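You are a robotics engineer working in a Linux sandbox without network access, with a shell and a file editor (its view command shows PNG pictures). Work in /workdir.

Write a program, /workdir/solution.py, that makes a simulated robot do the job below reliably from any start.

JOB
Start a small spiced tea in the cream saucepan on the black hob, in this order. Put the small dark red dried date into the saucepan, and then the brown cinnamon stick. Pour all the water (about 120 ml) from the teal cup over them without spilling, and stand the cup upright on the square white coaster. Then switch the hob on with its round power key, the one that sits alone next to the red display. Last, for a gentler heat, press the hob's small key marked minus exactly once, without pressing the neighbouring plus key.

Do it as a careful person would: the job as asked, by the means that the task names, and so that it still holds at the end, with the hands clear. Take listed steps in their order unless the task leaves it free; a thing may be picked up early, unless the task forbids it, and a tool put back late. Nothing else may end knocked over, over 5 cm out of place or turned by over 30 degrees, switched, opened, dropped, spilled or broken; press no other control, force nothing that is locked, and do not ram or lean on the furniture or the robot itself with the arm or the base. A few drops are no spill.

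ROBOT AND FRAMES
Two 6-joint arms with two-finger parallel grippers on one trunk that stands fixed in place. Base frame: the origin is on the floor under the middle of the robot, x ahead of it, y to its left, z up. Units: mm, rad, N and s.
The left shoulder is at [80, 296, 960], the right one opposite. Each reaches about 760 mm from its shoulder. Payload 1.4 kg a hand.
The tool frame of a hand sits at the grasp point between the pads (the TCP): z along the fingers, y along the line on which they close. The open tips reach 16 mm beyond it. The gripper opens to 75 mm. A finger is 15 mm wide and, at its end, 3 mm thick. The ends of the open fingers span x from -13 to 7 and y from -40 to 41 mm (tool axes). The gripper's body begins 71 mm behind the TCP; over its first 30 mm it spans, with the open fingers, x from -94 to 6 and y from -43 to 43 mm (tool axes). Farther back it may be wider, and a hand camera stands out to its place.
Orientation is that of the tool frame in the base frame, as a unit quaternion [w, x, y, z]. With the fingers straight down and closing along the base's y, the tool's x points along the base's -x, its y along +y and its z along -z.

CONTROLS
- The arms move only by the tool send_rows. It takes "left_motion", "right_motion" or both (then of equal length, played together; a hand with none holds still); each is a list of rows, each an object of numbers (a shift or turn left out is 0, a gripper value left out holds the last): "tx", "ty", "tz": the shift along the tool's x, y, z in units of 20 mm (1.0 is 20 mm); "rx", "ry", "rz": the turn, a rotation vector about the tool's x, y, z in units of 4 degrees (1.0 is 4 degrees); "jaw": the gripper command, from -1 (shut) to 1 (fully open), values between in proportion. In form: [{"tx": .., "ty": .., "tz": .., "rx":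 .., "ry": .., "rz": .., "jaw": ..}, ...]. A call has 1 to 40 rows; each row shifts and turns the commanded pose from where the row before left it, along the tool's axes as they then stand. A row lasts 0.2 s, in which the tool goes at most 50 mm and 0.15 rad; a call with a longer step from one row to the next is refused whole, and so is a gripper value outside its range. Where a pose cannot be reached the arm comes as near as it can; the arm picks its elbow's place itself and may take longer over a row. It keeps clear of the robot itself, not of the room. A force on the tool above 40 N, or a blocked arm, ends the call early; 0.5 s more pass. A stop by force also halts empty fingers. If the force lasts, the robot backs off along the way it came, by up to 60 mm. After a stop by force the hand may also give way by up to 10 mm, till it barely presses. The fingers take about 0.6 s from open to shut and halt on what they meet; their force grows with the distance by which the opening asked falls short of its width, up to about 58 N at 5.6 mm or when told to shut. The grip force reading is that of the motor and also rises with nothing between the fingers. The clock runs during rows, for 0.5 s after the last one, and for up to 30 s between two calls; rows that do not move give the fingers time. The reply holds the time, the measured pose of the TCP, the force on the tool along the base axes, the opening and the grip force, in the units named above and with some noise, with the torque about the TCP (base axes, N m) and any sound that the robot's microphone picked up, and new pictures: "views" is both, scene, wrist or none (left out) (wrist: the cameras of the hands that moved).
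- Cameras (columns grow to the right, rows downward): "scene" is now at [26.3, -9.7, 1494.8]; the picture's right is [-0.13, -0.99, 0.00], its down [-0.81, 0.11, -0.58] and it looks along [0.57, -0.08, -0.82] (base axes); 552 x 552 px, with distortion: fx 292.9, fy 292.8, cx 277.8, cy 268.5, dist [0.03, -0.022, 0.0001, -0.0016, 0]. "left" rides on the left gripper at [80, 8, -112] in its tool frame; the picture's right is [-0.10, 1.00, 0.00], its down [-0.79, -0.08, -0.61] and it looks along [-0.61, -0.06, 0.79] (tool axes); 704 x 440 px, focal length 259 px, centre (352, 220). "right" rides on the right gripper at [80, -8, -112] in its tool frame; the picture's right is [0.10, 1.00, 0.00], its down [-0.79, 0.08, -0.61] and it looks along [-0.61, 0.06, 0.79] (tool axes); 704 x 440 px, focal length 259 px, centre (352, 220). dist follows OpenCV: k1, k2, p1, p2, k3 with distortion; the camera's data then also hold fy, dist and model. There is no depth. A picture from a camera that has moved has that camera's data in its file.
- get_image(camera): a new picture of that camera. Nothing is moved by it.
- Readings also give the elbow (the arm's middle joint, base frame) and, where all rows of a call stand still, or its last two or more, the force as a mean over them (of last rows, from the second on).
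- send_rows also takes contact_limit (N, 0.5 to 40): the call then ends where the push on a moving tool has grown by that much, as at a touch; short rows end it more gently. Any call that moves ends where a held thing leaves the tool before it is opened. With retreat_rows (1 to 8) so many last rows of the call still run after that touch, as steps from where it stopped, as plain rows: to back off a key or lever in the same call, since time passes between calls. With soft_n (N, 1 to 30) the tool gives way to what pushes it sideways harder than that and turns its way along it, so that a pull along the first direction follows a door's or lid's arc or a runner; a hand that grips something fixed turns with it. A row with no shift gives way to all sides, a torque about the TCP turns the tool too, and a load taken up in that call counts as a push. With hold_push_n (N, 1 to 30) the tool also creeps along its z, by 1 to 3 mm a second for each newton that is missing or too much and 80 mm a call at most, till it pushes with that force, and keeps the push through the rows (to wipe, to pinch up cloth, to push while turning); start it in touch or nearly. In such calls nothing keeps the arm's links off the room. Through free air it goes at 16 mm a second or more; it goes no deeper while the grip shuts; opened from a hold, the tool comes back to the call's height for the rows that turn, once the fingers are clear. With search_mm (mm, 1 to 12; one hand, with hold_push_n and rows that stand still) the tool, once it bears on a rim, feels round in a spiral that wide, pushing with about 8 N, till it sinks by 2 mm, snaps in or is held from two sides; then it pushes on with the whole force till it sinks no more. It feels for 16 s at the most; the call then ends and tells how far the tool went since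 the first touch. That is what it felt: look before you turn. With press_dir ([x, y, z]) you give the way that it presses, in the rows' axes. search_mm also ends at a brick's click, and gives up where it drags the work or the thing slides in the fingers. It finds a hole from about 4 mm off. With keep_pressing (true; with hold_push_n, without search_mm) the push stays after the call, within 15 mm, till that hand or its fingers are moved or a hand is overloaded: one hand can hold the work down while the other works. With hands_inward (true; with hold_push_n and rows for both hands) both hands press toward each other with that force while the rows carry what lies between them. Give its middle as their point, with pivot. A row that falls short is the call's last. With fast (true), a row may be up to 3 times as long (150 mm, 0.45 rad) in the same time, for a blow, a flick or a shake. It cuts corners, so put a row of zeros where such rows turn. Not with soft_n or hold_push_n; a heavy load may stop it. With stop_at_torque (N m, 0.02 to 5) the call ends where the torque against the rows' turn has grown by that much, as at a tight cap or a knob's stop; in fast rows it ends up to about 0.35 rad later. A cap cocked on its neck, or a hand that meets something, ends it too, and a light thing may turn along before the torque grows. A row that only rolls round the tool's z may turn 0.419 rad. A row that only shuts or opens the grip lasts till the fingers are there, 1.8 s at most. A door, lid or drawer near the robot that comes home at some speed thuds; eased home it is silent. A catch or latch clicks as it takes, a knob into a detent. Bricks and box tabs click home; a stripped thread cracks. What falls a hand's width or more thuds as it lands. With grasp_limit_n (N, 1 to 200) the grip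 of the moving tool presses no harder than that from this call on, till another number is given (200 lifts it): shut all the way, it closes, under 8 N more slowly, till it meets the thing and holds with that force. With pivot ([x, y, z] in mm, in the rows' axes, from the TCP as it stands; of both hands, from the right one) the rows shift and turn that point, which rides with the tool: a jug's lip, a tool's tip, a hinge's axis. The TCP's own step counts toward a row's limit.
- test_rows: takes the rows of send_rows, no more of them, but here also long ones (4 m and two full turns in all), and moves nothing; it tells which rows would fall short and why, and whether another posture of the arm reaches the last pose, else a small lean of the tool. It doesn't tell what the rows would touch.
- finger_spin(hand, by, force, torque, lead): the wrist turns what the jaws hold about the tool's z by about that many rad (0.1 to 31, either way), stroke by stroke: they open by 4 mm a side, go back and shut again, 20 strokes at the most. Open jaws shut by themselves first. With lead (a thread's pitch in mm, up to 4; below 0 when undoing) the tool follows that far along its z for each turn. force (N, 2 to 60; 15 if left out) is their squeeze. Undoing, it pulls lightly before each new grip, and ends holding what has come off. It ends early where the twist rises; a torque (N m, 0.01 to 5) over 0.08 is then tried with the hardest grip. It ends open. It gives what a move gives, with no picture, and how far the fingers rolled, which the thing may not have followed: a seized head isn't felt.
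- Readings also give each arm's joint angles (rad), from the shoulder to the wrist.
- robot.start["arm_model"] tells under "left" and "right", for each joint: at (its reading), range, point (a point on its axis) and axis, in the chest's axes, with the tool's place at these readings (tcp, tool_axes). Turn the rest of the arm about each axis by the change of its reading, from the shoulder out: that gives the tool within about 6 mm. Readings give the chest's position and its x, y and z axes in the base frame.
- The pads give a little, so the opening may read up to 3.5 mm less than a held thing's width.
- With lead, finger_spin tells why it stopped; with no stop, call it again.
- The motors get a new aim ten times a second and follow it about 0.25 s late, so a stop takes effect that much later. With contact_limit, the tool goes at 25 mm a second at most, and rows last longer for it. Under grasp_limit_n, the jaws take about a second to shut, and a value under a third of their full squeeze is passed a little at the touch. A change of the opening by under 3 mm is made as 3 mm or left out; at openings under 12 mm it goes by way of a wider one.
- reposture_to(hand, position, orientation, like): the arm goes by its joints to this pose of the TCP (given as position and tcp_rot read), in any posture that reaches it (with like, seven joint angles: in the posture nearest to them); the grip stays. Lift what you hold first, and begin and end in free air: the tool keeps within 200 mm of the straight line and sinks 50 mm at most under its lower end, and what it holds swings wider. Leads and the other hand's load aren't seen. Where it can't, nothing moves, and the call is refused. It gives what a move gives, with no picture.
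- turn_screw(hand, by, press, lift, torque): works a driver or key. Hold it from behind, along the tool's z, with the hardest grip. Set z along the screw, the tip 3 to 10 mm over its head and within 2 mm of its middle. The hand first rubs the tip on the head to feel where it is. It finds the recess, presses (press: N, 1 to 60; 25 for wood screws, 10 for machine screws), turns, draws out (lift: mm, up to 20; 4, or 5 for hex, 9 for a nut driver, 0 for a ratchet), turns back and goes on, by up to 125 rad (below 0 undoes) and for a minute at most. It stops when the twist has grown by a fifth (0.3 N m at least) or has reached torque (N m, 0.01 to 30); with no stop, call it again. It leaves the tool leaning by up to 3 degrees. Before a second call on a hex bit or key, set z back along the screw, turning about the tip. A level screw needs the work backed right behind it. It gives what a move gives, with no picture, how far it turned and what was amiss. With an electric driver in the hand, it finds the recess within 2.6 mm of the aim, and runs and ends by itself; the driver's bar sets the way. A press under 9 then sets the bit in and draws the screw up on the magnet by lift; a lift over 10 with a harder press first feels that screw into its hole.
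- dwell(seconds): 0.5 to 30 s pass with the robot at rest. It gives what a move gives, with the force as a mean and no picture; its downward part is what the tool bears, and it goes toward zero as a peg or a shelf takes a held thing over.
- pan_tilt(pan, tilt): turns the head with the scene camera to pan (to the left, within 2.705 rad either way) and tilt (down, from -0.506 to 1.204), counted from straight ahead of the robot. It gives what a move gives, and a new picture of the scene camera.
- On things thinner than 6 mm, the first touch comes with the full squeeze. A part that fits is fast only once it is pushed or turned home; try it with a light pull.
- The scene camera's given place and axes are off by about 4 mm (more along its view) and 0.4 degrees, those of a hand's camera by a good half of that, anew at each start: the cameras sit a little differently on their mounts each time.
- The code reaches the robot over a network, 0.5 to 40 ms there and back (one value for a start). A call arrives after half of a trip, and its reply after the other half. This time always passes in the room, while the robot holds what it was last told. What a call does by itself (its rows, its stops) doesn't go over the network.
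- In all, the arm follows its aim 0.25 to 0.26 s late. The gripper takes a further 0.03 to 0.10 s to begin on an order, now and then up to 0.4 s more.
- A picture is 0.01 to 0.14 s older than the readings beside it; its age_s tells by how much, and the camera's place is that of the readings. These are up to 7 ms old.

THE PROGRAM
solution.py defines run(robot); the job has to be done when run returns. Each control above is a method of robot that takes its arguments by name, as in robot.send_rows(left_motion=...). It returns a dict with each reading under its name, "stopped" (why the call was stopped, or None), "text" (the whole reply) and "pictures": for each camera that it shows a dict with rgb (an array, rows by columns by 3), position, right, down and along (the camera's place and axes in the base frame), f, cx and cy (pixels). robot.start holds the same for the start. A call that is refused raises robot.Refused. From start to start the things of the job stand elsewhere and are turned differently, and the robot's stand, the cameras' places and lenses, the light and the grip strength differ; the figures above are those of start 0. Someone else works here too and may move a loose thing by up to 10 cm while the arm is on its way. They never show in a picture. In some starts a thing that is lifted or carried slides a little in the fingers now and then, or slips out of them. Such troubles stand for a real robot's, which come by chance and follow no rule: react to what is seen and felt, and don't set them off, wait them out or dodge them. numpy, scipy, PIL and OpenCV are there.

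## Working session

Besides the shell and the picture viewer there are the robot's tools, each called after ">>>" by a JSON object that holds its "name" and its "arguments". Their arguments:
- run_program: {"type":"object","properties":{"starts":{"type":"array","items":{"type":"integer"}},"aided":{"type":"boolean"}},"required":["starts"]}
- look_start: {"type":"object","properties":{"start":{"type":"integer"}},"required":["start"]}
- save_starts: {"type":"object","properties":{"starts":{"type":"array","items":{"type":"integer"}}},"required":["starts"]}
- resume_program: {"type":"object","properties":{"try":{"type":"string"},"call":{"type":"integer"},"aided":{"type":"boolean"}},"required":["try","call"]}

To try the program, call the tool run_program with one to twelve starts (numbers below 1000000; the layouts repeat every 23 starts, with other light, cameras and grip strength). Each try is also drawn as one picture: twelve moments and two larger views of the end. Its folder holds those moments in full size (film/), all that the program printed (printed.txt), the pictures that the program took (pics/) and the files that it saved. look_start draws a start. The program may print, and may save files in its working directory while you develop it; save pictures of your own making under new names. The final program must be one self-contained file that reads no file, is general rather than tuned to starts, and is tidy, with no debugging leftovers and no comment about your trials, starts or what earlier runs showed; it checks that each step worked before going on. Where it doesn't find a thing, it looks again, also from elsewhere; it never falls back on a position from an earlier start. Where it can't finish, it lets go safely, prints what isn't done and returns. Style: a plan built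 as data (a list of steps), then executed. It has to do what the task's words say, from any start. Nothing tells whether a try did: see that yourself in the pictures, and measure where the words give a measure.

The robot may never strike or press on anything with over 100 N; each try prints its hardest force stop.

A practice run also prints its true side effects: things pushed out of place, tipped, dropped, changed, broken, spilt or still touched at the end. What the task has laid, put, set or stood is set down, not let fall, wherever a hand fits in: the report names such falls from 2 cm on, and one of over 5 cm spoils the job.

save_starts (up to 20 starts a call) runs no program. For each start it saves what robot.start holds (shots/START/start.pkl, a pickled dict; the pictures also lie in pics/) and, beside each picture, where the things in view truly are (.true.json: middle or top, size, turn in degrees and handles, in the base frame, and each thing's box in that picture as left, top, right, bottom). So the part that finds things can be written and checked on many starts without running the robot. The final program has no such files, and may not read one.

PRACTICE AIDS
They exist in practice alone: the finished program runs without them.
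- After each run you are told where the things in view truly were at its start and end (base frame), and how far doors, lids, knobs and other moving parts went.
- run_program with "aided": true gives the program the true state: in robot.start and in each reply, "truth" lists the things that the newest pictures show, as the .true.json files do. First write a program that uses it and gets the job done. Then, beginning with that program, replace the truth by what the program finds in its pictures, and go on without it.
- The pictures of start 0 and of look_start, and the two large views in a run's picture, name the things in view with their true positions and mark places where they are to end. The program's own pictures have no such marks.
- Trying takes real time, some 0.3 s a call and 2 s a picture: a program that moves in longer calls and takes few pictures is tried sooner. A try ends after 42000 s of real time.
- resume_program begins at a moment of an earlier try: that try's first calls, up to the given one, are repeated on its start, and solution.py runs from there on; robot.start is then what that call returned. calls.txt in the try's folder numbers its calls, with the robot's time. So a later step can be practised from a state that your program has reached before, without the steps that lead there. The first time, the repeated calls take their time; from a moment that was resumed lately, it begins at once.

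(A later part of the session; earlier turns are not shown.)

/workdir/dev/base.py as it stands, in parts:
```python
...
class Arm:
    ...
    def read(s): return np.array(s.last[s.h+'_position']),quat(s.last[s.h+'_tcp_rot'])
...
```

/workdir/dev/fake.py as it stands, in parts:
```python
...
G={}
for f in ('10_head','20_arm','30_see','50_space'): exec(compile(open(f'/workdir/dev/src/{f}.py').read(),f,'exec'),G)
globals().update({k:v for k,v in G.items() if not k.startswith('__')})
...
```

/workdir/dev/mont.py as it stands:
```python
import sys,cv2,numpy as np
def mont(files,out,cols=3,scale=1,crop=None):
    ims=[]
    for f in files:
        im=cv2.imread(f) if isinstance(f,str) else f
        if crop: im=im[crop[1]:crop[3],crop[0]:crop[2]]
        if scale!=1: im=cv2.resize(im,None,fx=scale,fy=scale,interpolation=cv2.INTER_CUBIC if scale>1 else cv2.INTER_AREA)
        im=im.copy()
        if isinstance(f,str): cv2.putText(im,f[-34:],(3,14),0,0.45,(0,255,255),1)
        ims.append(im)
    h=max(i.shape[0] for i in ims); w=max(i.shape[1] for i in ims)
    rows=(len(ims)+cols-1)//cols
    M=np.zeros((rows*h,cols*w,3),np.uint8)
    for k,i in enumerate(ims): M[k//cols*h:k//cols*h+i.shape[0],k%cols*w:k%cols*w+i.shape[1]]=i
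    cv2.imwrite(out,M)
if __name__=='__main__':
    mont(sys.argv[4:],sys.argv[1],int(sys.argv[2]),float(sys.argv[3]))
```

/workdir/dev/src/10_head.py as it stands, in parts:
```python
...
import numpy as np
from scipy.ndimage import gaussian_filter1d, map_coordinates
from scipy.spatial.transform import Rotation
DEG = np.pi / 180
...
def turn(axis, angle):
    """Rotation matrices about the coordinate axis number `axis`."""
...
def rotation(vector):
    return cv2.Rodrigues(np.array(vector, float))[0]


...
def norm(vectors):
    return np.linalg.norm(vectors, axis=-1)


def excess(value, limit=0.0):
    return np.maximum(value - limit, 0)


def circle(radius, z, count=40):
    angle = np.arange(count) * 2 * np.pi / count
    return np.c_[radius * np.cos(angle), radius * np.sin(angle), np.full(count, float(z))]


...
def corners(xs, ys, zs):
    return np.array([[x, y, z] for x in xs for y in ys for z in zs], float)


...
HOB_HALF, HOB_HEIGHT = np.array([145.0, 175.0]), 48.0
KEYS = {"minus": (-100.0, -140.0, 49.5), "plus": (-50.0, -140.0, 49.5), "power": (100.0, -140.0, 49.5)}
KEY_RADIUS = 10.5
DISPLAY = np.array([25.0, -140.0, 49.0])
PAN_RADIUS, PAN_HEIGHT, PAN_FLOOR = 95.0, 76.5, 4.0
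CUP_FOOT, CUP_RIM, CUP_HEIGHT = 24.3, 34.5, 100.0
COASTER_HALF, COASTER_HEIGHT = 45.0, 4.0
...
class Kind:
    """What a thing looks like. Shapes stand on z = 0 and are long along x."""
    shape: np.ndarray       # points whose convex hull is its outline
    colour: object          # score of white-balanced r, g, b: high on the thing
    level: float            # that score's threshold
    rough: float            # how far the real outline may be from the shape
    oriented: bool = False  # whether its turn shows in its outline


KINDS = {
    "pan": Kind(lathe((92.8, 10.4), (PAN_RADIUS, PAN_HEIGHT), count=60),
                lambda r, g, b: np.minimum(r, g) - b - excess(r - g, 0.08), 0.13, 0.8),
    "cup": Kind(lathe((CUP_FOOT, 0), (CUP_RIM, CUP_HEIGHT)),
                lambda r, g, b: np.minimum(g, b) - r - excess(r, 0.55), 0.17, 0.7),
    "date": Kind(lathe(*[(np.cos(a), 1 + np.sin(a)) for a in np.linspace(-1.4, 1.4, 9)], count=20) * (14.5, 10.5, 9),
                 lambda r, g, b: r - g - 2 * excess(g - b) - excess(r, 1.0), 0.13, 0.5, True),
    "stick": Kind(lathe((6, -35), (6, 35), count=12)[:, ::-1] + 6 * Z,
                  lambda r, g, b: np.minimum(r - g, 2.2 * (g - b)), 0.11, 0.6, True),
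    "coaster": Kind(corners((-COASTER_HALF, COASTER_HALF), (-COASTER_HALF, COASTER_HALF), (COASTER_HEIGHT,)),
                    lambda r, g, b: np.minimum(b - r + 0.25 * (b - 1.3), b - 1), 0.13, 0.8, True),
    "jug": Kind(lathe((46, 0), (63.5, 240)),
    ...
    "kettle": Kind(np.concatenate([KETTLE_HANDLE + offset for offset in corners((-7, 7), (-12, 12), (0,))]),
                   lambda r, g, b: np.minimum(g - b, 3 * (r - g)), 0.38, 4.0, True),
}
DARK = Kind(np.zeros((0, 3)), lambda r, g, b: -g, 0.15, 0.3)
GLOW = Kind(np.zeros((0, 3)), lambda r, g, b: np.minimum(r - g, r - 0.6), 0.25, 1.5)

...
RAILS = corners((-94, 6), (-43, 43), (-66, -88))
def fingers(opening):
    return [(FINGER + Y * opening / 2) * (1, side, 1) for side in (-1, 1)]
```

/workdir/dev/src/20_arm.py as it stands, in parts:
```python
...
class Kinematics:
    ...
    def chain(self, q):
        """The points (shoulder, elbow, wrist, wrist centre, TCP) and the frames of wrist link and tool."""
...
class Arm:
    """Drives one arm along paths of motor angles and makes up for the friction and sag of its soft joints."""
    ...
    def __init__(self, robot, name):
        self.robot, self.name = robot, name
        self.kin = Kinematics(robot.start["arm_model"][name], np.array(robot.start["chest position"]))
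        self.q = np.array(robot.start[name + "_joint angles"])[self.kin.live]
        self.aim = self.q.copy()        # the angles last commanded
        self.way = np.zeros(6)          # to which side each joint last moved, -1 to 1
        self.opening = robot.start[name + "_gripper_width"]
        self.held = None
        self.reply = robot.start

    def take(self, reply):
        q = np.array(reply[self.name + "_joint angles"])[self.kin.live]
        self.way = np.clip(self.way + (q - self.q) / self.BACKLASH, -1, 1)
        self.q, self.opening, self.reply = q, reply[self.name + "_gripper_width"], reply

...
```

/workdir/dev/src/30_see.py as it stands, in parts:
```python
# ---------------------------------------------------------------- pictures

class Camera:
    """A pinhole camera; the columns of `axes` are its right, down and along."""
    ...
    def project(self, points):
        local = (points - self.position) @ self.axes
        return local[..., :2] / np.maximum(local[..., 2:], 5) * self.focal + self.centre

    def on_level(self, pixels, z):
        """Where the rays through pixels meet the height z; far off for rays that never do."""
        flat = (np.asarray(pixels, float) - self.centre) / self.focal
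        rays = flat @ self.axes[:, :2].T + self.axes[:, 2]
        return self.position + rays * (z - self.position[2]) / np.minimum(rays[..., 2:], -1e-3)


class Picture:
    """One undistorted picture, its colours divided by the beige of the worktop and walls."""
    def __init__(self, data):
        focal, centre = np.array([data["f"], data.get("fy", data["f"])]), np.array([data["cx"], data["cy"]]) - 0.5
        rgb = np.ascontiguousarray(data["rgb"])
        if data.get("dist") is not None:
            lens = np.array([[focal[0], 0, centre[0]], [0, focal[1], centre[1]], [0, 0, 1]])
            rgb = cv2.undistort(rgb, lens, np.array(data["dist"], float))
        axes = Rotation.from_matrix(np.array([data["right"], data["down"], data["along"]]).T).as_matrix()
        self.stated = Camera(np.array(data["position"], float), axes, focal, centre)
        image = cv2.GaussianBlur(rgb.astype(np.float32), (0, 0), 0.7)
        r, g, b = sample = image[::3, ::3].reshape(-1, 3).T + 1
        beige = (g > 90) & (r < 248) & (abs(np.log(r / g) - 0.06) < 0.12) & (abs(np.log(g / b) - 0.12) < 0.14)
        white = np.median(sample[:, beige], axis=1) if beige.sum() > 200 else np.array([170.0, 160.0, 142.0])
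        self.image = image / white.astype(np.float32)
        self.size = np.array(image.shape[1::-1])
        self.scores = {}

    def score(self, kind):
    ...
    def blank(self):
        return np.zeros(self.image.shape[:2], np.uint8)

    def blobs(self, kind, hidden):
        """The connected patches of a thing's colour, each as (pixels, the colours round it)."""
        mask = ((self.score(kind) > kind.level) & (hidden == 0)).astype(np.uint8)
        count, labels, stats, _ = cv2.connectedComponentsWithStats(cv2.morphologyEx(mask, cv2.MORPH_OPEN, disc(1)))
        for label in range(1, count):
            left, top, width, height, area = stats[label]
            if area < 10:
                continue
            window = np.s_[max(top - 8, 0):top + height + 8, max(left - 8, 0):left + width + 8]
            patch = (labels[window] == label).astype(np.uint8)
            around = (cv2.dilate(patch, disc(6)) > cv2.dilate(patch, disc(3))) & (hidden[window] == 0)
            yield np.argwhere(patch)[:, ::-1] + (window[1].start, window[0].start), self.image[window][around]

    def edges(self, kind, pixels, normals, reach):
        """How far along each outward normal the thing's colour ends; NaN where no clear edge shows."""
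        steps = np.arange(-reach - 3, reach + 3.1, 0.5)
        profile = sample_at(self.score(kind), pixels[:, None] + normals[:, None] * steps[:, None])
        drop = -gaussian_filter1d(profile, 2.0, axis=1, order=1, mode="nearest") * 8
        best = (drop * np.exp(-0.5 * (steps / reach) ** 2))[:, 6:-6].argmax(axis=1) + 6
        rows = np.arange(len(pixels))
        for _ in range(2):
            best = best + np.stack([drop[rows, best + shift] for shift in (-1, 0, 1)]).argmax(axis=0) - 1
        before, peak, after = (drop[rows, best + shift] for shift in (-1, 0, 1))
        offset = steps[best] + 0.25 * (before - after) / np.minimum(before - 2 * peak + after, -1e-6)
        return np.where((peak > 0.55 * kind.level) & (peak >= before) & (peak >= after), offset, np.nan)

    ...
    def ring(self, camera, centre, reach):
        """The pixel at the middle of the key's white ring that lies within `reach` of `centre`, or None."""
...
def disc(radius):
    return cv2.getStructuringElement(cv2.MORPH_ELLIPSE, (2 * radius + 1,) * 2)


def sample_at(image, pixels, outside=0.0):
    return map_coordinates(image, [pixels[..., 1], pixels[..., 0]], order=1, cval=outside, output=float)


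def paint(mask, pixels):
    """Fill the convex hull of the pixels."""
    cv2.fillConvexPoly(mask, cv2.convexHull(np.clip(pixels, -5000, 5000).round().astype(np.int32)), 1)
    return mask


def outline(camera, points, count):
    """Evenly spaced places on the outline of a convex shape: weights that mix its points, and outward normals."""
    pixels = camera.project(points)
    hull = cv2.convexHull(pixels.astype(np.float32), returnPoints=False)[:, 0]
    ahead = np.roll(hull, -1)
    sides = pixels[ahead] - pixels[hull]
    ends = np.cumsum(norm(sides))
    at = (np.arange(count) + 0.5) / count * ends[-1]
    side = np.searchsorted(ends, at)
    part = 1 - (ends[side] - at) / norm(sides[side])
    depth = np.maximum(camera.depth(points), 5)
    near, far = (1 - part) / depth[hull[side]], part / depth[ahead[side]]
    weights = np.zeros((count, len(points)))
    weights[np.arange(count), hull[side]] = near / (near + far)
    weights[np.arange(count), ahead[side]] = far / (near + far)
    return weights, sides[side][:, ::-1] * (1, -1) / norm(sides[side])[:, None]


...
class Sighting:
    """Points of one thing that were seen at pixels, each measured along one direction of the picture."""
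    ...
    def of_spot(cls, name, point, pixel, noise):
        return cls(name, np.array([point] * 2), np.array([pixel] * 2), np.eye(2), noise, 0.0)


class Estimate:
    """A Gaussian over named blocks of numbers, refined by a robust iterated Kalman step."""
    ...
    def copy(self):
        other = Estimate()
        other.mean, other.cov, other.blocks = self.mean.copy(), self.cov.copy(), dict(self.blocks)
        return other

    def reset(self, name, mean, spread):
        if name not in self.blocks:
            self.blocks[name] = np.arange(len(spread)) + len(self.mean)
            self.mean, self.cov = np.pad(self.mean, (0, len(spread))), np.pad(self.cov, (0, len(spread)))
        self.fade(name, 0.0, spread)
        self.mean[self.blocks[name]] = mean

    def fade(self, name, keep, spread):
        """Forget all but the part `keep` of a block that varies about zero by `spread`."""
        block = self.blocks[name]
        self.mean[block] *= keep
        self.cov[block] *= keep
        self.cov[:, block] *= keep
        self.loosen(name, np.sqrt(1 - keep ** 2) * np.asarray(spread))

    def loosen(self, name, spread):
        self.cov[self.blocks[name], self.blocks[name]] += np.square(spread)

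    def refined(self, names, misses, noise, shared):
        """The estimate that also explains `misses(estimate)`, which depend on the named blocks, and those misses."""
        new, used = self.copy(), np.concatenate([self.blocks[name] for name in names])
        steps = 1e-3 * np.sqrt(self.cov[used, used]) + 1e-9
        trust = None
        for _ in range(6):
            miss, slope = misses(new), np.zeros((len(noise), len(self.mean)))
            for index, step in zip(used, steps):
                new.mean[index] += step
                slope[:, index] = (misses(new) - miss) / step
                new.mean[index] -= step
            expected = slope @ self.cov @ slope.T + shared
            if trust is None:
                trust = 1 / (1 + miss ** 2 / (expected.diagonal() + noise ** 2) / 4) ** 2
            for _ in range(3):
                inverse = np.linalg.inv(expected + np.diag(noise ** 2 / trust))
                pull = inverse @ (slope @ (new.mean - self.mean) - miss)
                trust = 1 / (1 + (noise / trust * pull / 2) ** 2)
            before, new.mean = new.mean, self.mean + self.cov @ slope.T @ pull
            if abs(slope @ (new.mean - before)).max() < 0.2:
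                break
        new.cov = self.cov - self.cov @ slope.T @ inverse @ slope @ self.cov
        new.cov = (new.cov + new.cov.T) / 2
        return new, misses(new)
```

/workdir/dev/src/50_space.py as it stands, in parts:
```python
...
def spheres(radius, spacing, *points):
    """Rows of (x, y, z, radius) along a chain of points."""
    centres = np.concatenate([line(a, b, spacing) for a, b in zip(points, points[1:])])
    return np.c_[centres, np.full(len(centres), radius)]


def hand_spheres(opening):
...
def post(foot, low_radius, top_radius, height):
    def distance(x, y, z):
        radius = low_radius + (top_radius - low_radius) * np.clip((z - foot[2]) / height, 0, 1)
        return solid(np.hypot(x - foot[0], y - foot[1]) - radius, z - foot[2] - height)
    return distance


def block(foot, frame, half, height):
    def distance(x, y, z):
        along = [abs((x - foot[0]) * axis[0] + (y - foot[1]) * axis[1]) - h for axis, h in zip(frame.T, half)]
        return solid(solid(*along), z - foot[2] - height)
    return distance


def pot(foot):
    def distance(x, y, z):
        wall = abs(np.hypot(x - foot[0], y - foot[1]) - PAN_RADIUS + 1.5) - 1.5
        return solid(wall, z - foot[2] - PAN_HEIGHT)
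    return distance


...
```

```bash
cd /workdir; python3 - <<'E'
import re
p='dev/src/30_see.py'; s=open(p).read()
s=s.replace('''    def refined(self, names, misses, noise, shared):
        """The estimate that also explains `misses(estimate)`, which depend on the named blocks, and those misses."""
        new, used = self.copy(), np.concatenate([self.blocks[name] for name in names])
''','''    def refined(self, names, misses, noise, shared, guess):
        """The estimate near `guess` that also explains `misses(estimate)`, which depend on the named blocks."""
        new, used = guess.copy(), np.concatenate([self.blocks[name] for name in names])
''').replace("        return new, misses(new)\n","        return new\n")
s=s.replace('''        """The connected patches of a thing's colour, each as (pixels, the colours round it)."""''','''        """The patches of a thing's colour, each as its convex outline, the share of the pixels round it that
        show the worktop, and whether something hides a part of it."""''')
s=s.replace('''            around = (cv2.dilate(patch, disc(6)) > cv2.dilate(patch, disc(3))) & (hidden[window] == 0)
            yield np.argwhere(patch)[:, ::-1] + (window[1].start, window[0].start), self.image[window][around]
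''','''            near, covered = cv2.dilate(patch, disc(3)) > 0, hidden[window] > 0
            r, g, b = self.image[window][(cv2.dilate(patch, disc(6)) > 0) & ~near & ~covered].T
            worktop = (g > 0.5) & (abs(r - g) < 0.13 * g) & (b > 0.85 * g)
            pixels = np.argwhere(patch)[:, ::-1] + (window[1].start, window[0].start)
            yield hull(pixels), worktop.sum() / max(len(worktop), 1), bool((near & covered).any())
''')
s=s.replace('''        self.size = np.array(image.shape[1::-1])
''','''        self.size = np.array(image.shape[1::-1])
        self.border = hull(corners((0, self.size[0] - 1), (0, self.size[1] - 1), (0,))[:, :2])
''')
s=s.replace('''    def edges(self, kind''','''    def silhouette(self, camera, points):
        """The part of a convex shape's outline that lies in the picture, or None."""
        area, part = cv2.intersectConvexConvex(hull(camera.project(points)), self.border)
        return hull(part[:, 0]) if area > 5 else None

    def edges(self, kind''')
s=s.replace('''def paint(mask, pixels):
    """Fill the convex hull of the pixels."""
    cv2.fillConvexPoly(mask, cv2.convexHull(np.clip(pixels, -5000, 5000).round().astype(np.int32)), 1)
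    return mask
''','''def hull(pixels):
    return cv2.convexHull(np.clip(pixels, -5000, 5000).astype(np.float32))[:, 0]


def paint(mask, pixels):
    """Fill the convex hull of the pixels."""
    cv2.fillConvexPoly(mask, hull(pixels).round().astype(np.int32), 1)
    return mask


def middle(polygon):
    moments = cv2.moments(polygon)
    return np.array([moments["m10"], moments["m01"]]) / moments["m00"] if moments["m00"] else polygon.mean(axis=0)


def long_axis(polygon):
    moments = cv2.moments(hull(polygon - polygon.mean(axis=0)))
    return 0.5 * np.arctan2(2 * moments["mu11"], moments["mu20"] - moments["mu02"])


def overlap(first, second):
    """Intersection over union of two convex polygons."""
    if first is None or second is None:
        return 0.0
    areas = cv2.contourArea(first), cv2.contourArea(second)
    common = min(max(cv2.intersectConvexConvex(first, second)[0], 0), *areas)
    return common / max(sum(areas) - common, 1e-6)
''')
s=s.replace('''    hull = cv2.convexHull(pixels.astype(np.float32), returnPoints=False)[:, 0]
    ahead = np.roll(hull, -1)
    sides = pixels[ahead] - pixels[hull]''','''    behind = cv2.convexHull(pixels.astype(np.float32), returnPoints=False)[:, 0]
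    ahead = np.roll(behind, -1)
    sides = pixels[ahead] - pixels[behind]''').replace("depth[hull[side]]","depth[behind[side]]").replace("weights[np.arange(count), hull[side]]","weights[np.arange(count), behind[side]]")
open(p,'w').write(s)
p='dev/src/10_head.py'; s=open(p).read()
s=s.replace('''    oriented: bool = False  # whether its turn shows in its outline
''','''    period: float = 0.0     # the turn after which it looks the same again; 0 if it is round
''')
s=s.replace("0.13, 0.5, True)","0.13, 0.5, np.pi)").replace("0.11, 0.6, True)","0.11, 0.6, np.pi)").replace("0.13, 0.8, True)","0.13, 0.8, np.pi / 2)").replace("0.38, 4.0, True)","0.38, 4.0, 2 * np.pi)")
s=s.replace('DARK = Kind(np.zeros((0, 3)), lambda r, g, b: -g, 0.15, 0.3)\n','')
open(p,'w').write(s)
E
git -C /workdir status 2>/dev/null | head -2
mv dev/src/50_space.py dev/src/40_space.py; sed -i "s/50_space/40_space/" dev/fake.py
cat > dev/src/50_world.py <<'E'
# ---------------------------------------------------------------- what the robot believes

@dataclass
class Spot:
    """A patch of a picture, and the place (x, y, turn) and height at which a thing would look like it."""
    patch: np.ndarray
    place: np.ndarray
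    height: float
    fit: float
    whole: bool


@dataclass
class Held:
    """A thing in a hand, and its pose in the tool frame as it was taken."""
    name: str
    origin: np.ndarray
    frame: np.ndarray


class World:
    """The places of the things and the errors of arms and cameras, kept up to date from pictures."""
    ARM_ERRORS = {"offset": np.array([0.7, 0.9, 1.0, 2.0, 1.8, 5.0]) * DEG,
                  "play": np.full(6, 0.15 * DEG),
                  "sag": np.full(3, 0.5 * DEG),
                  "wander": np.array([0.12, 0.15, 0.2, 0.3, 0.3, 0.4]) * DEG,
                  "mount": np.r_[2.0, 2.0, 2.5, np.full(3, 0.25 * DEG)]}
    SCENE_MOUNT = np.r_[4.0, 4.0, 6.0, np.full(3, 0.4 * DEG)]
    SLIP = np.r_[2.5, 1.5, 2.5, np.array([1.5, 4.0, 1.5]) * DEG]
    MEMORY = 0.7    # the joint travel over which the wander is forgotten

    def __init__(self, robot):
        self.robot, self.est = robot, Estimate()
        self.arms = [Arm(robot, name) for name in ("left", "right")]
        self.heights = {}       # of the things found, over the worktop
        self.seen = set()       # the things that the last pictures showed
        self.keys = dict(KEYS)
        self.est.reset("level", 750, [40])
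        self.est.reset("scene mount", 0, self.SCENE_MOUNT)
        for arm in self.arms:
            for part, spread in self.ARM_ERRORS.items():
                self.est.reset(f"{arm.name} {part}", -0.2 * DEG * (part == "play"), spread)

    @property
    def level(self):
        return self.est["level"][0]

    def errors(self, arm, q, way, est=None):
        """True joint angles minus motor angles."""
        offset, play, sag, wander = ((est or self.est)[f"{arm.name} {part}"] for part in list(self.ARM_ERRORS)[:4])
        reach = norm(np.array(arm.kin.chain(q)[0])[:, :2] - arm.kin.base[:2])
        levers = (reach[3:].mean() - reach[:3]) / (400, 300, 150) - 1
        fresh = np.exp(-norm(q - arm.seen_at) / self.MEMORY)
        return offset + play * way + wander * fresh + np.r_[0, sag * levers, 0, 0]

    def joints(self, arm, est=None):
        return arm.q + self.errors(arm, arm.q, arm.way, est)

    def tool(self, arm, est=None):
        return arm.kin.pose(self.joints(arm, est))

    def in_hand(self, arm, est=None):
        slip = (est or self.est)[arm.held.name + " slip"]
        swivel = rotation(slip[3:])
        return swivel @ arm.held.origin + slip[:3], swivel @ arm.held.frame

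    def holder(self, name):
        return next((arm for arm in self.arms if arm.held and arm.held.name == name), None)

    def pose(self, name, est=None):
        """The middle of a thing's foot, and its axes."""
        est, arm = est or self.est, self.holder(name)
        if arm:
            (position, tool), (origin, frame) = self.tool(arm, est), self.in_hand(arm, est)
            return position + tool @ origin, tool @ frame
        x, y, yaw = est[name]
        return np.array([x, y, est["level"][0] + self.heights[name]]), turn(2, yaw)

    def placed(self, name, points, est=None):
        origin, frame = self.pose(name, est)
        return origin + points @ frame.T

    def put(self, name, place, height, spread=30.0):
        self.est.reset(name, place, [spread, spread, spread * DEG])
        self.heights[name] = height

    def take_up(self, arm, name):
        """Note that a thing is now in the hand, where the closing fingers have pushed it."""
        (position, tool), (origin, frame) = self.tool(arm), self.pose(name)
        origin, frame = tool.T @ (origin - position), tool.T @ frame
        if KINDS[name].period:
            frame = turn(2, -np.arctan(frame[1, 0] / frame[0, 0])) @ frame
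        arm.held = Held(name, origin - Y * (origin + frame @ KINDS[name].shape.mean(axis=0))[1], frame)
        self.est.reset(name + " slip", 0, self.SLIP)

    def let_go(self, arm):
        name = arm.held.name
        origin, frame = self.pose(name)
        arm.held = None
        self.put(name, np.r_[origin[:2], np.arctan2(frame[1, 0], frame[0, 0])], self.support(name, lambda _: origin))

    def support(self, name, point_at):
        """The height of what a thing rests on, if at each height it would be at `point_at(height)`."""
        if name == "pan":
            return HOB_HEIGHT
        rests = {"pan": (HOB_HEIGHT + PAN_FLOOR, lambda p: norm(p) < PAN_RADIUS),
                 "hob": (HOB_HEIGHT, lambda p: all(abs(p) < HOB_HALF)),
                 "coaster": (COASTER_HEIGHT, lambda p: all(abs(p) < COASTER_HALF))}
        for other in {"date": rests, "stick": rests, "cup": ["coaster"]}.get(name, ()):
            if other in self.heights:
                (origin, frame), (height, contains) = self.pose(other), rests[other]
                if contains(((point_at(height) - origin) @ frame)[:2]):
                    return height
        return 0.0

    def obstacles(self):
        """Pairs of a name and the function that gives the distance of points from that thing."""
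        makers = {"pan": lambda o, f: [pot(o)],
                  "hob": lambda o, f: [block(o, f, HOB_HALF, HOB_HEIGHT + 2)],
                  "cup": lambda o, f: [post(o, CUP_FOOT, CUP_RIM, CUP_HEIGHT)],
                  "date": lambda o, f: [post(o, 12, 12, 18)],
                  "stick": lambda o, f: [block(o, f, (35, 6), 12)],
                  "jug": lambda o, f: [post(o, 52, 70, 245), block(o + f[:, 0] * 85, f, (42, 20), 215)],
                  "kettle": lambda o, f: [post(o, 92, 62, 238), block(o + f[:, 0] * 85, f, (36, 20), 203)]}
        found = [("robot", block(np.zeros(3), np.eye(3), (160, 425), 895))]
        for name, make in makers.items():
            if name in self.heights and not self.holder(name):
                found += [(name, distance) for distance in make(*self.pose(name))]
        return found

    # ------------------------------------------------------------ looking

    def look(self, *sources):
        """Take pictures with hands' cameras (given by their arms) or the head's (None), and learn from them."""
        self.seen = set()
        for arm in sources:
            name = arm.name if arm else "scene"
            reply = self.robot.get_image(camera=name)
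            for each in self.arms:
                each.take(reply)
            view = View(self, Picture(reply["pictures"][name]), arm)
            view.study()
        return view


class View:
    """One picture, matched with what the robot believes."""

    def __init__(self, world, picture, arm):
        self.world, self.picture, self.arm = world, picture, arm
        for each in world.arms:
            world.est.fade(each.name + " wander", np.exp(-norm(each.q - each.seen_at) / world.MEMORY),
                           world.ARM_ERRORS["wander"])
            each.seen_at = each.q
        self.robot_mask = self.robot_pixels()

    def camera(self, est=None):
        est, stated = est or self.world.est, self.picture.stated
        position, axes = stated.position, stated.axes
        if self.arm:
            (read, read_tool), (true, tool) = self.arm.kin.pose(self.arm.q), self.world.tool(self.arm, est)
            position, axes = true + tool @ read_tool.T @ (position - read), tool @ read_tool.T @ axes
        mount = est[(self.arm.name if self.arm else "scene") + " mount"]
        return Camera(position + axes @ mount[:3], axes @ rotation(mount[3:]), stated.focal, stated.centre)

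    def robot_pixels(self):
        mask, camera = self.picture.blank(), self.camera()
        for arm in self.world.arms:
            (*links, position), _, tool = arm.kin.chain(self.world.joints(arm))
            for part in fingers(arm.opening) + [RAILS]:
                if camera.depth(position + part @ tool.T).min() > 10:
                    paint(mask, camera.project(position + part @ tool.T))
            balls = hand_spheres(arm.opening)
            balls[:, :3] = position + balls[:, :3] @ tool.T
            for *centre, radius in [] if arm is self.arm else np.vstack([balls, spheres(48, 25, *links)]):
                depth = camera.depth(np.array(centre))
                if depth > radius + 20:
                    at = np.clip(camera.project(np.array(centre)), -5000, 5000).astype(int)
                    cv2.circle(mask, at.tolist(), int(1.15 * radius * camera.focal[0] / depth), 1, -1)
        return cv2.dilate(mask, disc(7 if self.arm else 3))

    def shows(self, name, camera, points):
        """Which points of a thing are in the picture with nothing in front of them."""
        world, pixels, mask = self.world, camera.project(points), self.robot_mask
        for arm in world.arms:
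            if arm.held and arm.held.name != name:
                load = camera.project(world.placed(arm.held.name, KINDS[arm.held.name].shape))
                mask = mask | cv2.dilate(paint(self.picture.blank(), load), disc(7))
        free = (sample_at(mask, pixels, 1.0) == 0) & (camera.depth(points) > 40)
        free &= ((pixels > 8) & (pixels < self.picture.size - 9)).all(axis=1)
        ways, along = camera.position - points, np.arange(8.0, 330, 7)
        rays = points[:, None] + ways[:, None] * np.minimum(along / norm(ways)[:, None], 1)[..., None]
        for other, distance in world.obstacles():
            if other != name:
                free &= (distance(*rays.transpose(2, 0, 1)) > np.minimum(0.2 * along - 2, 4)).all(axis=1)
        return free

    def fitted(self, name, camera, patch, height, yaw):
        """The place at which a thing with this turn covers the patch best, and their overlap."""
        shape, foot = KINDS[name].shape @ turn(2, yaw).T, self.world.level + height
        z = foot + shape[:, 2].mean()
        target = camera.on_level(middle(patch), z)
        origin = target - shape.mean(axis=0)
        for _ in range(3):
            model = self.picture.silhouette(camera, origin + shape)
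            if model is None:
                break
            origin += target - camera.on_level(middle(model), z)
        return np.r_[origin[:2], yaw], overlap(patch, self.picture.silhouette(camera, origin + shape))

    def spot(self, name, camera):
        """The patch of the picture that is most likely the thing, or None."""
        world, kind, best, least = self.world, KINDS[name], None, 0.5
        half = kind.shape[:, 2].mean()
        for patch, worktop, cut in self.picture.blobs(kind, self.robot_mask):
            height = world.support(name, lambda h: camera.on_level(middle(patch), world.level + h + half))
            point = camera.on_level(middle(patch), world.level + height + half)
            if point[0] < 160 or min(norm((point - arm.kin.base)[:2]) for arm in world.arms) > 800:
                continue
            if name in ("date", "stick", "coaster") and height < HOB_HEIGHT and worktop < 0.5:
                continue
            flat = camera.on_level(patch, point[2])[:, :2]
            place, fit = self.fitted(name, camera, patch, height, long_axis(flat))
            if kind.period not in (0, np.pi) and fit > 0.1:
                tries = [self.fitted(name, camera, patch, height, yaw) for yaw in np.arange(0, kind.period, 7.5 * DEG)]
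                place, fit = max(tries, key=lambda t: t[1])
            away = norm(place[:2] - world.est[name][:2]) if name in world.heights else 0
            if fit - away / 1200 > least:
                best, least = Spot(patch, place, height, fit, not cut), fit - away / 1200
        return best

    def find_hob(self):
        """Find the hob near the pan, by its red display in a row with three keys."""
        world, camera, best, least = self.world, self.camera(), None, 0.08
        light = cv2.GaussianBlur(self.picture.image[..., 1], (0, 0), 1.5)
        keys, frames = np.array(list(KEYS.values())) - DISPLAY, turn(2, np.arange(360) * DEG)
        around = keys[:, None] + circle(23, 0, 6)
        for patch, _, _ in self.picture.blobs(GLOW, self.robot_mask):
            display = camera.on_level(middle(patch), world.level + DISPLAY[2])
            on_keys = sample_at(light, camera.project(display + np.einsum("aij,kj->aki", frames, keys)))
            beside = sample_at(light, camera.project(display + np.einsum("aij,knj->akni", frames, around)), 1.0)
            origins = display - frames @ DISPLAY
            under = abs(np.einsum("aji,aj->ai", frames, world.pose("pan")[0] - origins)[:, :2]) < HOB_HALF
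            score = (on_keys - np.median(beside, axis=2) - excess(beside.mean(axis=2), 0.5)).min(axis=1)
            score *= under.all(axis=1)
            if score.max() > least:
                best, least = np.r_[origins[score.argmax(), :2], score.argmax() * DEG], score.max()
        if best is not None:
            world.put("hob", best, 0.0, 15)

    def spot_sighting(self, name, spot, camera):
        centre = KINDS[name].shape.mean(axis=0)
        point = np.r_[spot.place[:2], self.world.level + spot.height] + turn(2, spot.place[2]) @ centre
        size = np.sqrt(cv2.contourArea(spot.patch))
        return Sighting.of_spot(name, centre, camera.project(point), 1 + size * 0.25 * (1 - spot.fit))

    def edge_sightings(self, est, reach):
        """What the picture shows of the outlines and keys near where `est` has them."""
        world, camera, found = self.world, self.camera(est), []
        for name, kind in KINDS.items():
            if name not in world.heights or (self.arm and kind.rough > 2):
                continue
            points = world.placed(name, kind.shape, est)
            if camera.depth(points).min() < 20:
                continue
            weights, normals = outline(camera, points, 28)
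            free = self.shows(name, camera, weights @ points)
            if free.sum() < 6:
                continue
            weights, normals, pixels = weights[free], normals[free], camera.project(weights[free] @ points)
            rough = kind.rough * camera.focal[0] / camera.depth(points).mean()
            offsets = self.picture.edges(kind, pixels, normals, np.ceil(reach + rough))
            clear = np.isfinite(offsets)
            if clear.mean() > 0.6 and clear.sum() >= 6:
                pixels = pixels + normals * offsets[:, None]
                found.append(Sighting(name, weights[clear] @ kind.shape, pixels[clear], normals[clear],
                                      np.hypot(0.5, rough), np.hypot(0.3, 0.5 * rough), np.hypot(0.5, rough)))
        if "hob" in world.heights:
            for key in np.array(list(KEYS.values())):
                rim = world.placed("hob", key + circle(KEY_RADIUS + 2, 0, 8), est)
                pixel = self.picture.ring(camera, rim.mean(axis=0), 12) if self.shows("hob", camera, rim).all() else None
                if pixel is not None:
                    found.append(Sighting.of_spot("hob", key, pixel, 0.6))
        return found

    def explain(self, sightings, guess):
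        """The world's estimate refined by the sightings."""
        world = self.world
        if not sightings:
            return guess
        names, arms = {"level", "scene mount"}, {self.arm}
        for sighting in sightings:
            arms.add(world.holder(sighting.name))
            names.add(sighting.name + " slip" * bool(world.holder(sighting.name)))
        names |= {f"{arm.name} {part}" for arm in arms if arm for part in world.ARM_ERRORS}

        def misses(est):
            camera = self.camera(est)
            return np.concatenate([((camera.project(world.placed(s.name, s.points, est)) - s.pixels) * s.normals).sum(1)
                                   for s in sightings])

        noise = np.concatenate([np.full(len(s.points), s.noise) for s in sightings])
        shared = block_diag(*[s.shift ** 2 * s.normals @ s.normals.T + s.swell ** 2 for s in sightings])
        return world.est.refined(sorted(names), misses, noise, shared, guess)

    def study(self):
        """Line the picture up by patches of colour, notice what is new or has moved, then refine by edges."""
        world, camera, spots = self.world, self.camera(), {}
        for name, kind in KINDS.items():
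            spot = None if world.holder(name) or (self.arm and kind.rough > 2) else self.spot(name, camera)
            if spot and name not in world.heights:
                world.put(name, spot.place, spot.height)
            if spot:
                spots[name] = spot
            if name == "pan" and spot and "hob" not in world.heights:
                self.find_hob()
        marks = [self.spot_sighting(name, spot, camera) for name, spot in spots.items() if spot.whole]
        guess = self.explain(marks, world.est)
        camera = self.camera(guess)
        for name, spot in spots.items():
            expected = self.picture.silhouette(camera, world.placed(name, KINDS[name].shape, guess))
            if overlap(spot.patch, expected) < spot.fit - 0.2 and (again := self.spot(name, camera)):
                world.put(name, again.place, again.height)
                guess = self.explain(marks, world.est)
            elif name in ("date", "stick", "cup"):
                world.est.loosen(name, (0.3, 0.3, DEG))
        for reach in (6, 3):
            sightings = self.edge_sightings(guess, reach)
            guess = self.explain(sightings, guess)
        world.est = guess if sightings else world.est
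        world.seen |= {sighting.name for sighting in sightings} | set(spots)
E
python3 - <<'E'
p='/workdir/dev/src/10_head.py'; s=open(p).read()
s=s.replace("from scipy.ndimage","from scipy.linalg import block_diag\nfrom scipy.ndimage")
open(p,'w').write(s)
p='/workdir/dev/src/20_arm.py'; s=open(p).read()
s=s.replace("        self.way = np.zeros(6) ","        self.seen_at = self.q           # the angles at the last picture\n        self.way = np.zeros(6) ")
open(p,'w').write(s)
E
cat > dev/lib.py <<'E'
import sys,json,pickle,time,types,glob,os,numpy as np
for _f in sorted(glob.glob('/workdir/dev/src/*.py')): exec(compile(open(_f).read(),os.path.basename(_f),'exec'),globals())
exec(open('/workdir/dev/truthlib.py').read())
class Replay:
    def __init__(s,start): s.start=start; s.reply=start
    def get_image(s,camera): return s.reply
def overlay(view,scale=1):
    w=view.world; im=np.ascontiguousarray(np.clip(view.picture.image*[170,160,142],0,255).astype(np.uint8)[...,::-1]); cam=view.camera()
    im[view.robot_mask>0]=im[view.robot_mask>0]//2+np.uint8([60,0,60])
    im=cv2.resize(im,None,fx=scale,fy=scale,interpolation=cv2.INTER_CUBIC); f=lambda p:np.round(((p+.5)*scale-.5)*8).astype(np.int32)
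    for n in w.heights:
        P=w.placed(n,KINDS[n].shape if n in KINDS else corners((-145,145),(-175,175),(48,)))
        if cam.depth(P).min()>10: cv2.polylines(im,[f(hull(cam.project(P)))],True,(0,255,0) if n in w.seen else (0,0,255),1,cv2.LINE_AA,3)
    for s in view.edge_sightings(w.est,3):
        for p in s.pixels: cv2.circle(im,f(p).tolist(),10,(255,0,255),-1,cv2.LINE_AA,3)
    return im
E
cat > dev/truthlib.py <<'E'
def true_places(T):
    """name -> (x,y,yaw) from a dict of truth records"""
    P={}; r=np.radians
    for n,k,dy in(('date','dried jujube',90),('stick','cinnamon quill',90),('cup','tooth mug',0),('coaster','blank coaster',0)):
        if k in T: P[n]=np.r_[T[k]['centre'][:2],r(T[k]['yaw']+dy)]
    for n,k,d in(('pan','saucepan',-75.5),('kettle','kettle base',0),('jug','water jug',-29)):
        if k in T: y=r(T[k]['yaw']); P[n]=np.r_[np.array(T[k]['centre'][:2])+d*np.array([np.cos(y),np.sin(y)]),y]
    if 'hob minus key' in T and 'hob plus key' in T:
        a,b=(np.array(T[k]['centre'][:2]) for k in('hob minus key','hob plus key')); y=np.round(np.arctan2(*(b-a)[::-1])/r(5))*r(5)
        P['hob']=np.r_[a-turn(2,y)[:2,:2]@[-100,-140],y]
    return P
def report(w,T,names=None):
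    out=['z%+.1f'%(w.level-740)]
    for n,p in true_places(T).items():
        if names and n not in names or w.holder(n): continue
        if n not in w.heights: out.append(n+':NONE'); continue
        d=w.est[n]-p; per=KINDS[n].period if n in KINDS else 2*np.pi
        out.append('%s%s %.0f,%.0f'%(n[:3],'' if n in w.seen else '?',d[0],d[1])+('/%.0f'%np.degrees((d[2]+per/2)%per-per/2) if per else ''))
    return ' '.join(out)
E
cat > dev/t1.py <<'E'
from lib import *
from mont import mont
for s in sys.argv[1:]:
    st,log=pickle.load(open(f'/workdir/runs/005_start{s}/log.pkl','rb')); R=Replay(st); w=World(R); T={}
    for e in log: T.update({t['name']:t for t in e['reply'].get('truth',[])})
    ims=[]
    for e in log:
        R.reply=e['reply']
        for a in w.arms: a.take(R.reply)
        for c in R.reply['pictures']:
            t=time.time(); arm={'left':w.arms[0],'right':w.arms[1]}.get(c); v=w.look(arm)
            print(c[0],report(w,T),np.degrees(w.est[c+' offset']).round(1) if arm else '','%.1fs'%(time.time()-t))
            ims.append(overlay(v))
    mont(ims[:4],f'/workdir/view/a.png',2)
E
cd dev; python3 t1.py 3
```

```text
s z+10.1 dat 48,-233/-15 sti 5,-4/0 cup -1,-7 coa 3,-6/0 pan -1,-5 ket 9,-13/-6 jug -0,-10 hob 2,-3/0  0.3s
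l z+3.7 dat 43,-228/-26 sti -2,-2/0 cup? -5,-3 coa -2,-2/0 pan -5,-3 ket? 5,-9/-6 jug? -4,-6 hob -1,-2/-0 [-0.   0.  -0.3  0.8  1.1  8.3] 0.2s
l z+3.6 dat? 45,-227/-27 sti -0,-0/0 cup -2,-2 coa -0,-1/1 pan -3,-1 ket? 7,-7/-6 jug? -1,-4 hob 1,-1/-0 [ 0.  -0.1 -0.4  0.9  1.8  8.2] 0.1s
l z+5.6 dat 3,-2/-3 sti 2,-1/-0 cup 0,-2 coa? 2,-2/1 pan -1,-2 ket? 9,-8/-6 jug? 1,-4 hob 2,-1/-0 [ 0.1 -0.1 -0.4  0.8  1.9  8.2] 0.1s
l z+4.9 dat 43,-228/-28 sti 2,-1/0 cup 0,-1 coa 1,-1/1 pan -0,-2 ket? 9,-7/-6 jug? 1,-4 hob 2,-1/0 [ 0.1 -0.1 -0.5  1.   2.   8.3] 0.2s
l z+6.3 dat 43,-227/-25 sti 1,-1/-0 cup -0,-2 coa? 1,-2/1 pan -1,-2 ket? 8,-8/-6 jug? 0,-5 hob 1,-1/0 [ 0.  -0.  -0.5  0.9  1.9  8. ] 0.2s
l z+6.5 dat 45,-224/67 sti 1,-2/-0 cup -1,-3 coa 1,-3/1 pan -2,-3 ket? 8,-9/-6 jug? -1,-5 hob 1,-2/0 [ 0.1 -0.1 -0.4  0.8  1.8  8.1] 0.2s
l z+6.6 dat 2,-2/-4 sti 2,-2/0 cup -0,-3 coa? 2,-3/1 pan -1,-3 ket? 8,-9/-6 jug? 0,-6 hob? 2,-2/0 [ 0.1 -0.1 -0.5  0.8  1.9  8.2] 0.1s
l z+6.4 dat? 2,-2/-4 sti 2,-2/-0 cup -0,-3 coa 2,-3/1 pan -1,-3 ket? 8,-9/-6 jug? 0,-6 hob? 2,-2/0 [ 0.1 -0.1 -0.4  0.8  1.9  8.1] 0.1s
l z+5.6 dat 3,-1/-6 sti 2,-2/1 cup? 0,-3 coa 2,-3/1 pan? -0,-3 ket? 9,-9/-6 jug? 1,-5 hob 2,-2/-0 [ 0.   0.  -0.5  0.8  1.9  8. ] 0.1s
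l z+6.2 dat 3,-2/-6 sti 2,-2/-0 cup -0,-3 coa 1,-3/1 pan -1,-3 ket? 8,-8/-6 jug? 0,-5 hob 2,-2/0 [ 0.1  0.  -0.7  1.1  1.8  8.1] 0.2s
l z+6.7 dat 3,-2/-8 sti 2,-2/0 cup -1,-3 coa? 1,-3/1 pan? -1,-3 ket? 8,-9/-6 jug? 0,-6 hob 2,-2/0 [ 0.1  0.1 -0.8  1.1  1.8  8.1] 0.1s
l z+6.9 dat 3,-2/-7 sti 2,-3/1 cup -1,-4 coa 1,-4/1 pan? -1,-4 ket? 8,-10/-6 jug? -0,-6 hob 2,-2/0 [ 0.2  0.1 -0.9  1.2  1.9  8.2] 0.1s
l z+7.4 dat 3,-3/-8 sti 32,354/35 cup -1,-3 coa? 1,-4/1 pan -1,-3 ket? 8,-9/-6 jug? -0,-6 hob 2,-2/0 [ 0.2  0.1 -0.8  1.1  1.9  8.1] 0.1s
l z+7.3 dat 2,-2/-8 sti 2,-2/-0 cup -1,-2 coa 1,-3/1 pan -1,-2 ket? 8,-9/-6 jug? -0,-5 hob 1,-1/0 [ 0.2  0.1 -0.7  1.1  2.   8.1] 0.2s
l z+6.5 dat 1,-3/-7 sti 1,-3/0 cup -1,-3 coa 0,-3/1 pan -2,-2 ket? 7,-9/-6 jug? -2,-5 hob 1,-1/0 [ 0.3  0.1 -0.8  1.3  2.1  8.3] 0.2s
l z+6.3 dat 45,-228/-34 sti 1,-2/1 cup -1,-3 coa 0,-3/1 pan -2,-2 ket? 7,-9/-6 jug? -1,-5 hob 1,-1/0 [ 0.3  0.1 -0.8  1.4  2.2  8.3] 0.2s
r z+5.8 dat? 46,-227/-34 sti 1,-1/0 cup? -1,-2 coa 1,-3/1 pan? -1,-2 ket? 7,-8/-6 jug? -1,-5 hob 1,-1/0 [-0.1 -0.4 -0.1  0.5  0.2 -0.2] 0.1s
r z+5.3 dat? 48,-225/-33 sti 3,1/2 cup 0,-0 coa 2,-1/1 pan 0,1 ket? 7,-6/-6 jug? -0,-2 hob 3,2/0 [ 0.1 -0.8  0.4 -0.1  0.4 -0.3] 0.1s
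r z+5.1 dat 47,-226/-33 sti 3,1/2 cup 0,-0 coa 2,-2/1 pan? 0,1 ket? 7,-7/-6 jug? -1,-2 hob 3,2/0 [-0.  -0.5  0.2  0.   0.4 -0.4] 0.2s
r z+4.4 dat? 48,-227/-32 sti 2,1/2 cup 0,-1 coa 2,-2/1 pan? 0,1 ket? 7,-7/-6 jug? -1,-2 hob? 3,2/0 [-0.1 -0.3  0.2 -0.   0.3 -0.7] 0.1s
r z+4.2 dat? 47,-227/-33 sti 2,0/2 cup 0,-1 coa 1,-2/1 pan -0,-0 ket? 7,-7/-6 jug? -0,-3 hob? 2,1/0 [-0.  -0.4  0.2 -0.1  0.3 -0.4] 0.1s
r z+4.1 dat 47,-228/-30 sti 2,1/1 cup 1,-1 coa 2,-2/1 pan 0,1 ket? 7,-6/-6 jug? -0,-2 hob 3,2/0 [ 0.1 -0.4  0.2 -0.2  0.2 -0.4] 0.2s
r z+3.7 dat 2,2/-8 sti 2,1/1 cup 0,-0 coa? 2,-1/1 pan 1,1 ket? 7,-6/-6 jug? -0,-2 hob 3,2/0 [-0.  -0.4  0.2 -0.3  0.2 -0.4] 0.2s
r z+3.6 dat 2,2/-5 sti 3,0/1 cup 1,-0 coa 2,-1/1 pan? 1,1 ket? 7,-6/-6 jug? -0,-1 hob? 3,2/0 [-0.  -0.3  0.2 -0.3  0.1 -0.5] 0.1s
r z+4.0 dat 3,3/-4 sti 3,1/1 cup 1,1 coa 2,-0/1 pan 1,2 ket? 7,-5/-6 jug? 0,-0 hob? 4,3/1 [ 0.  -0.3  0.1 -0.3  0.2 -0.5] 0.1s
r z+4.0 dat 3,3/-5 sti 3,1/1 cup 1,1 coa 2,-0/1 pan? 1,3 ket? 7,-5/-6 jug? 0,-0 hob 4,3/0 [-0.  -0.3  0.1 -0.4  0.2 -0.6] 0.1s
```

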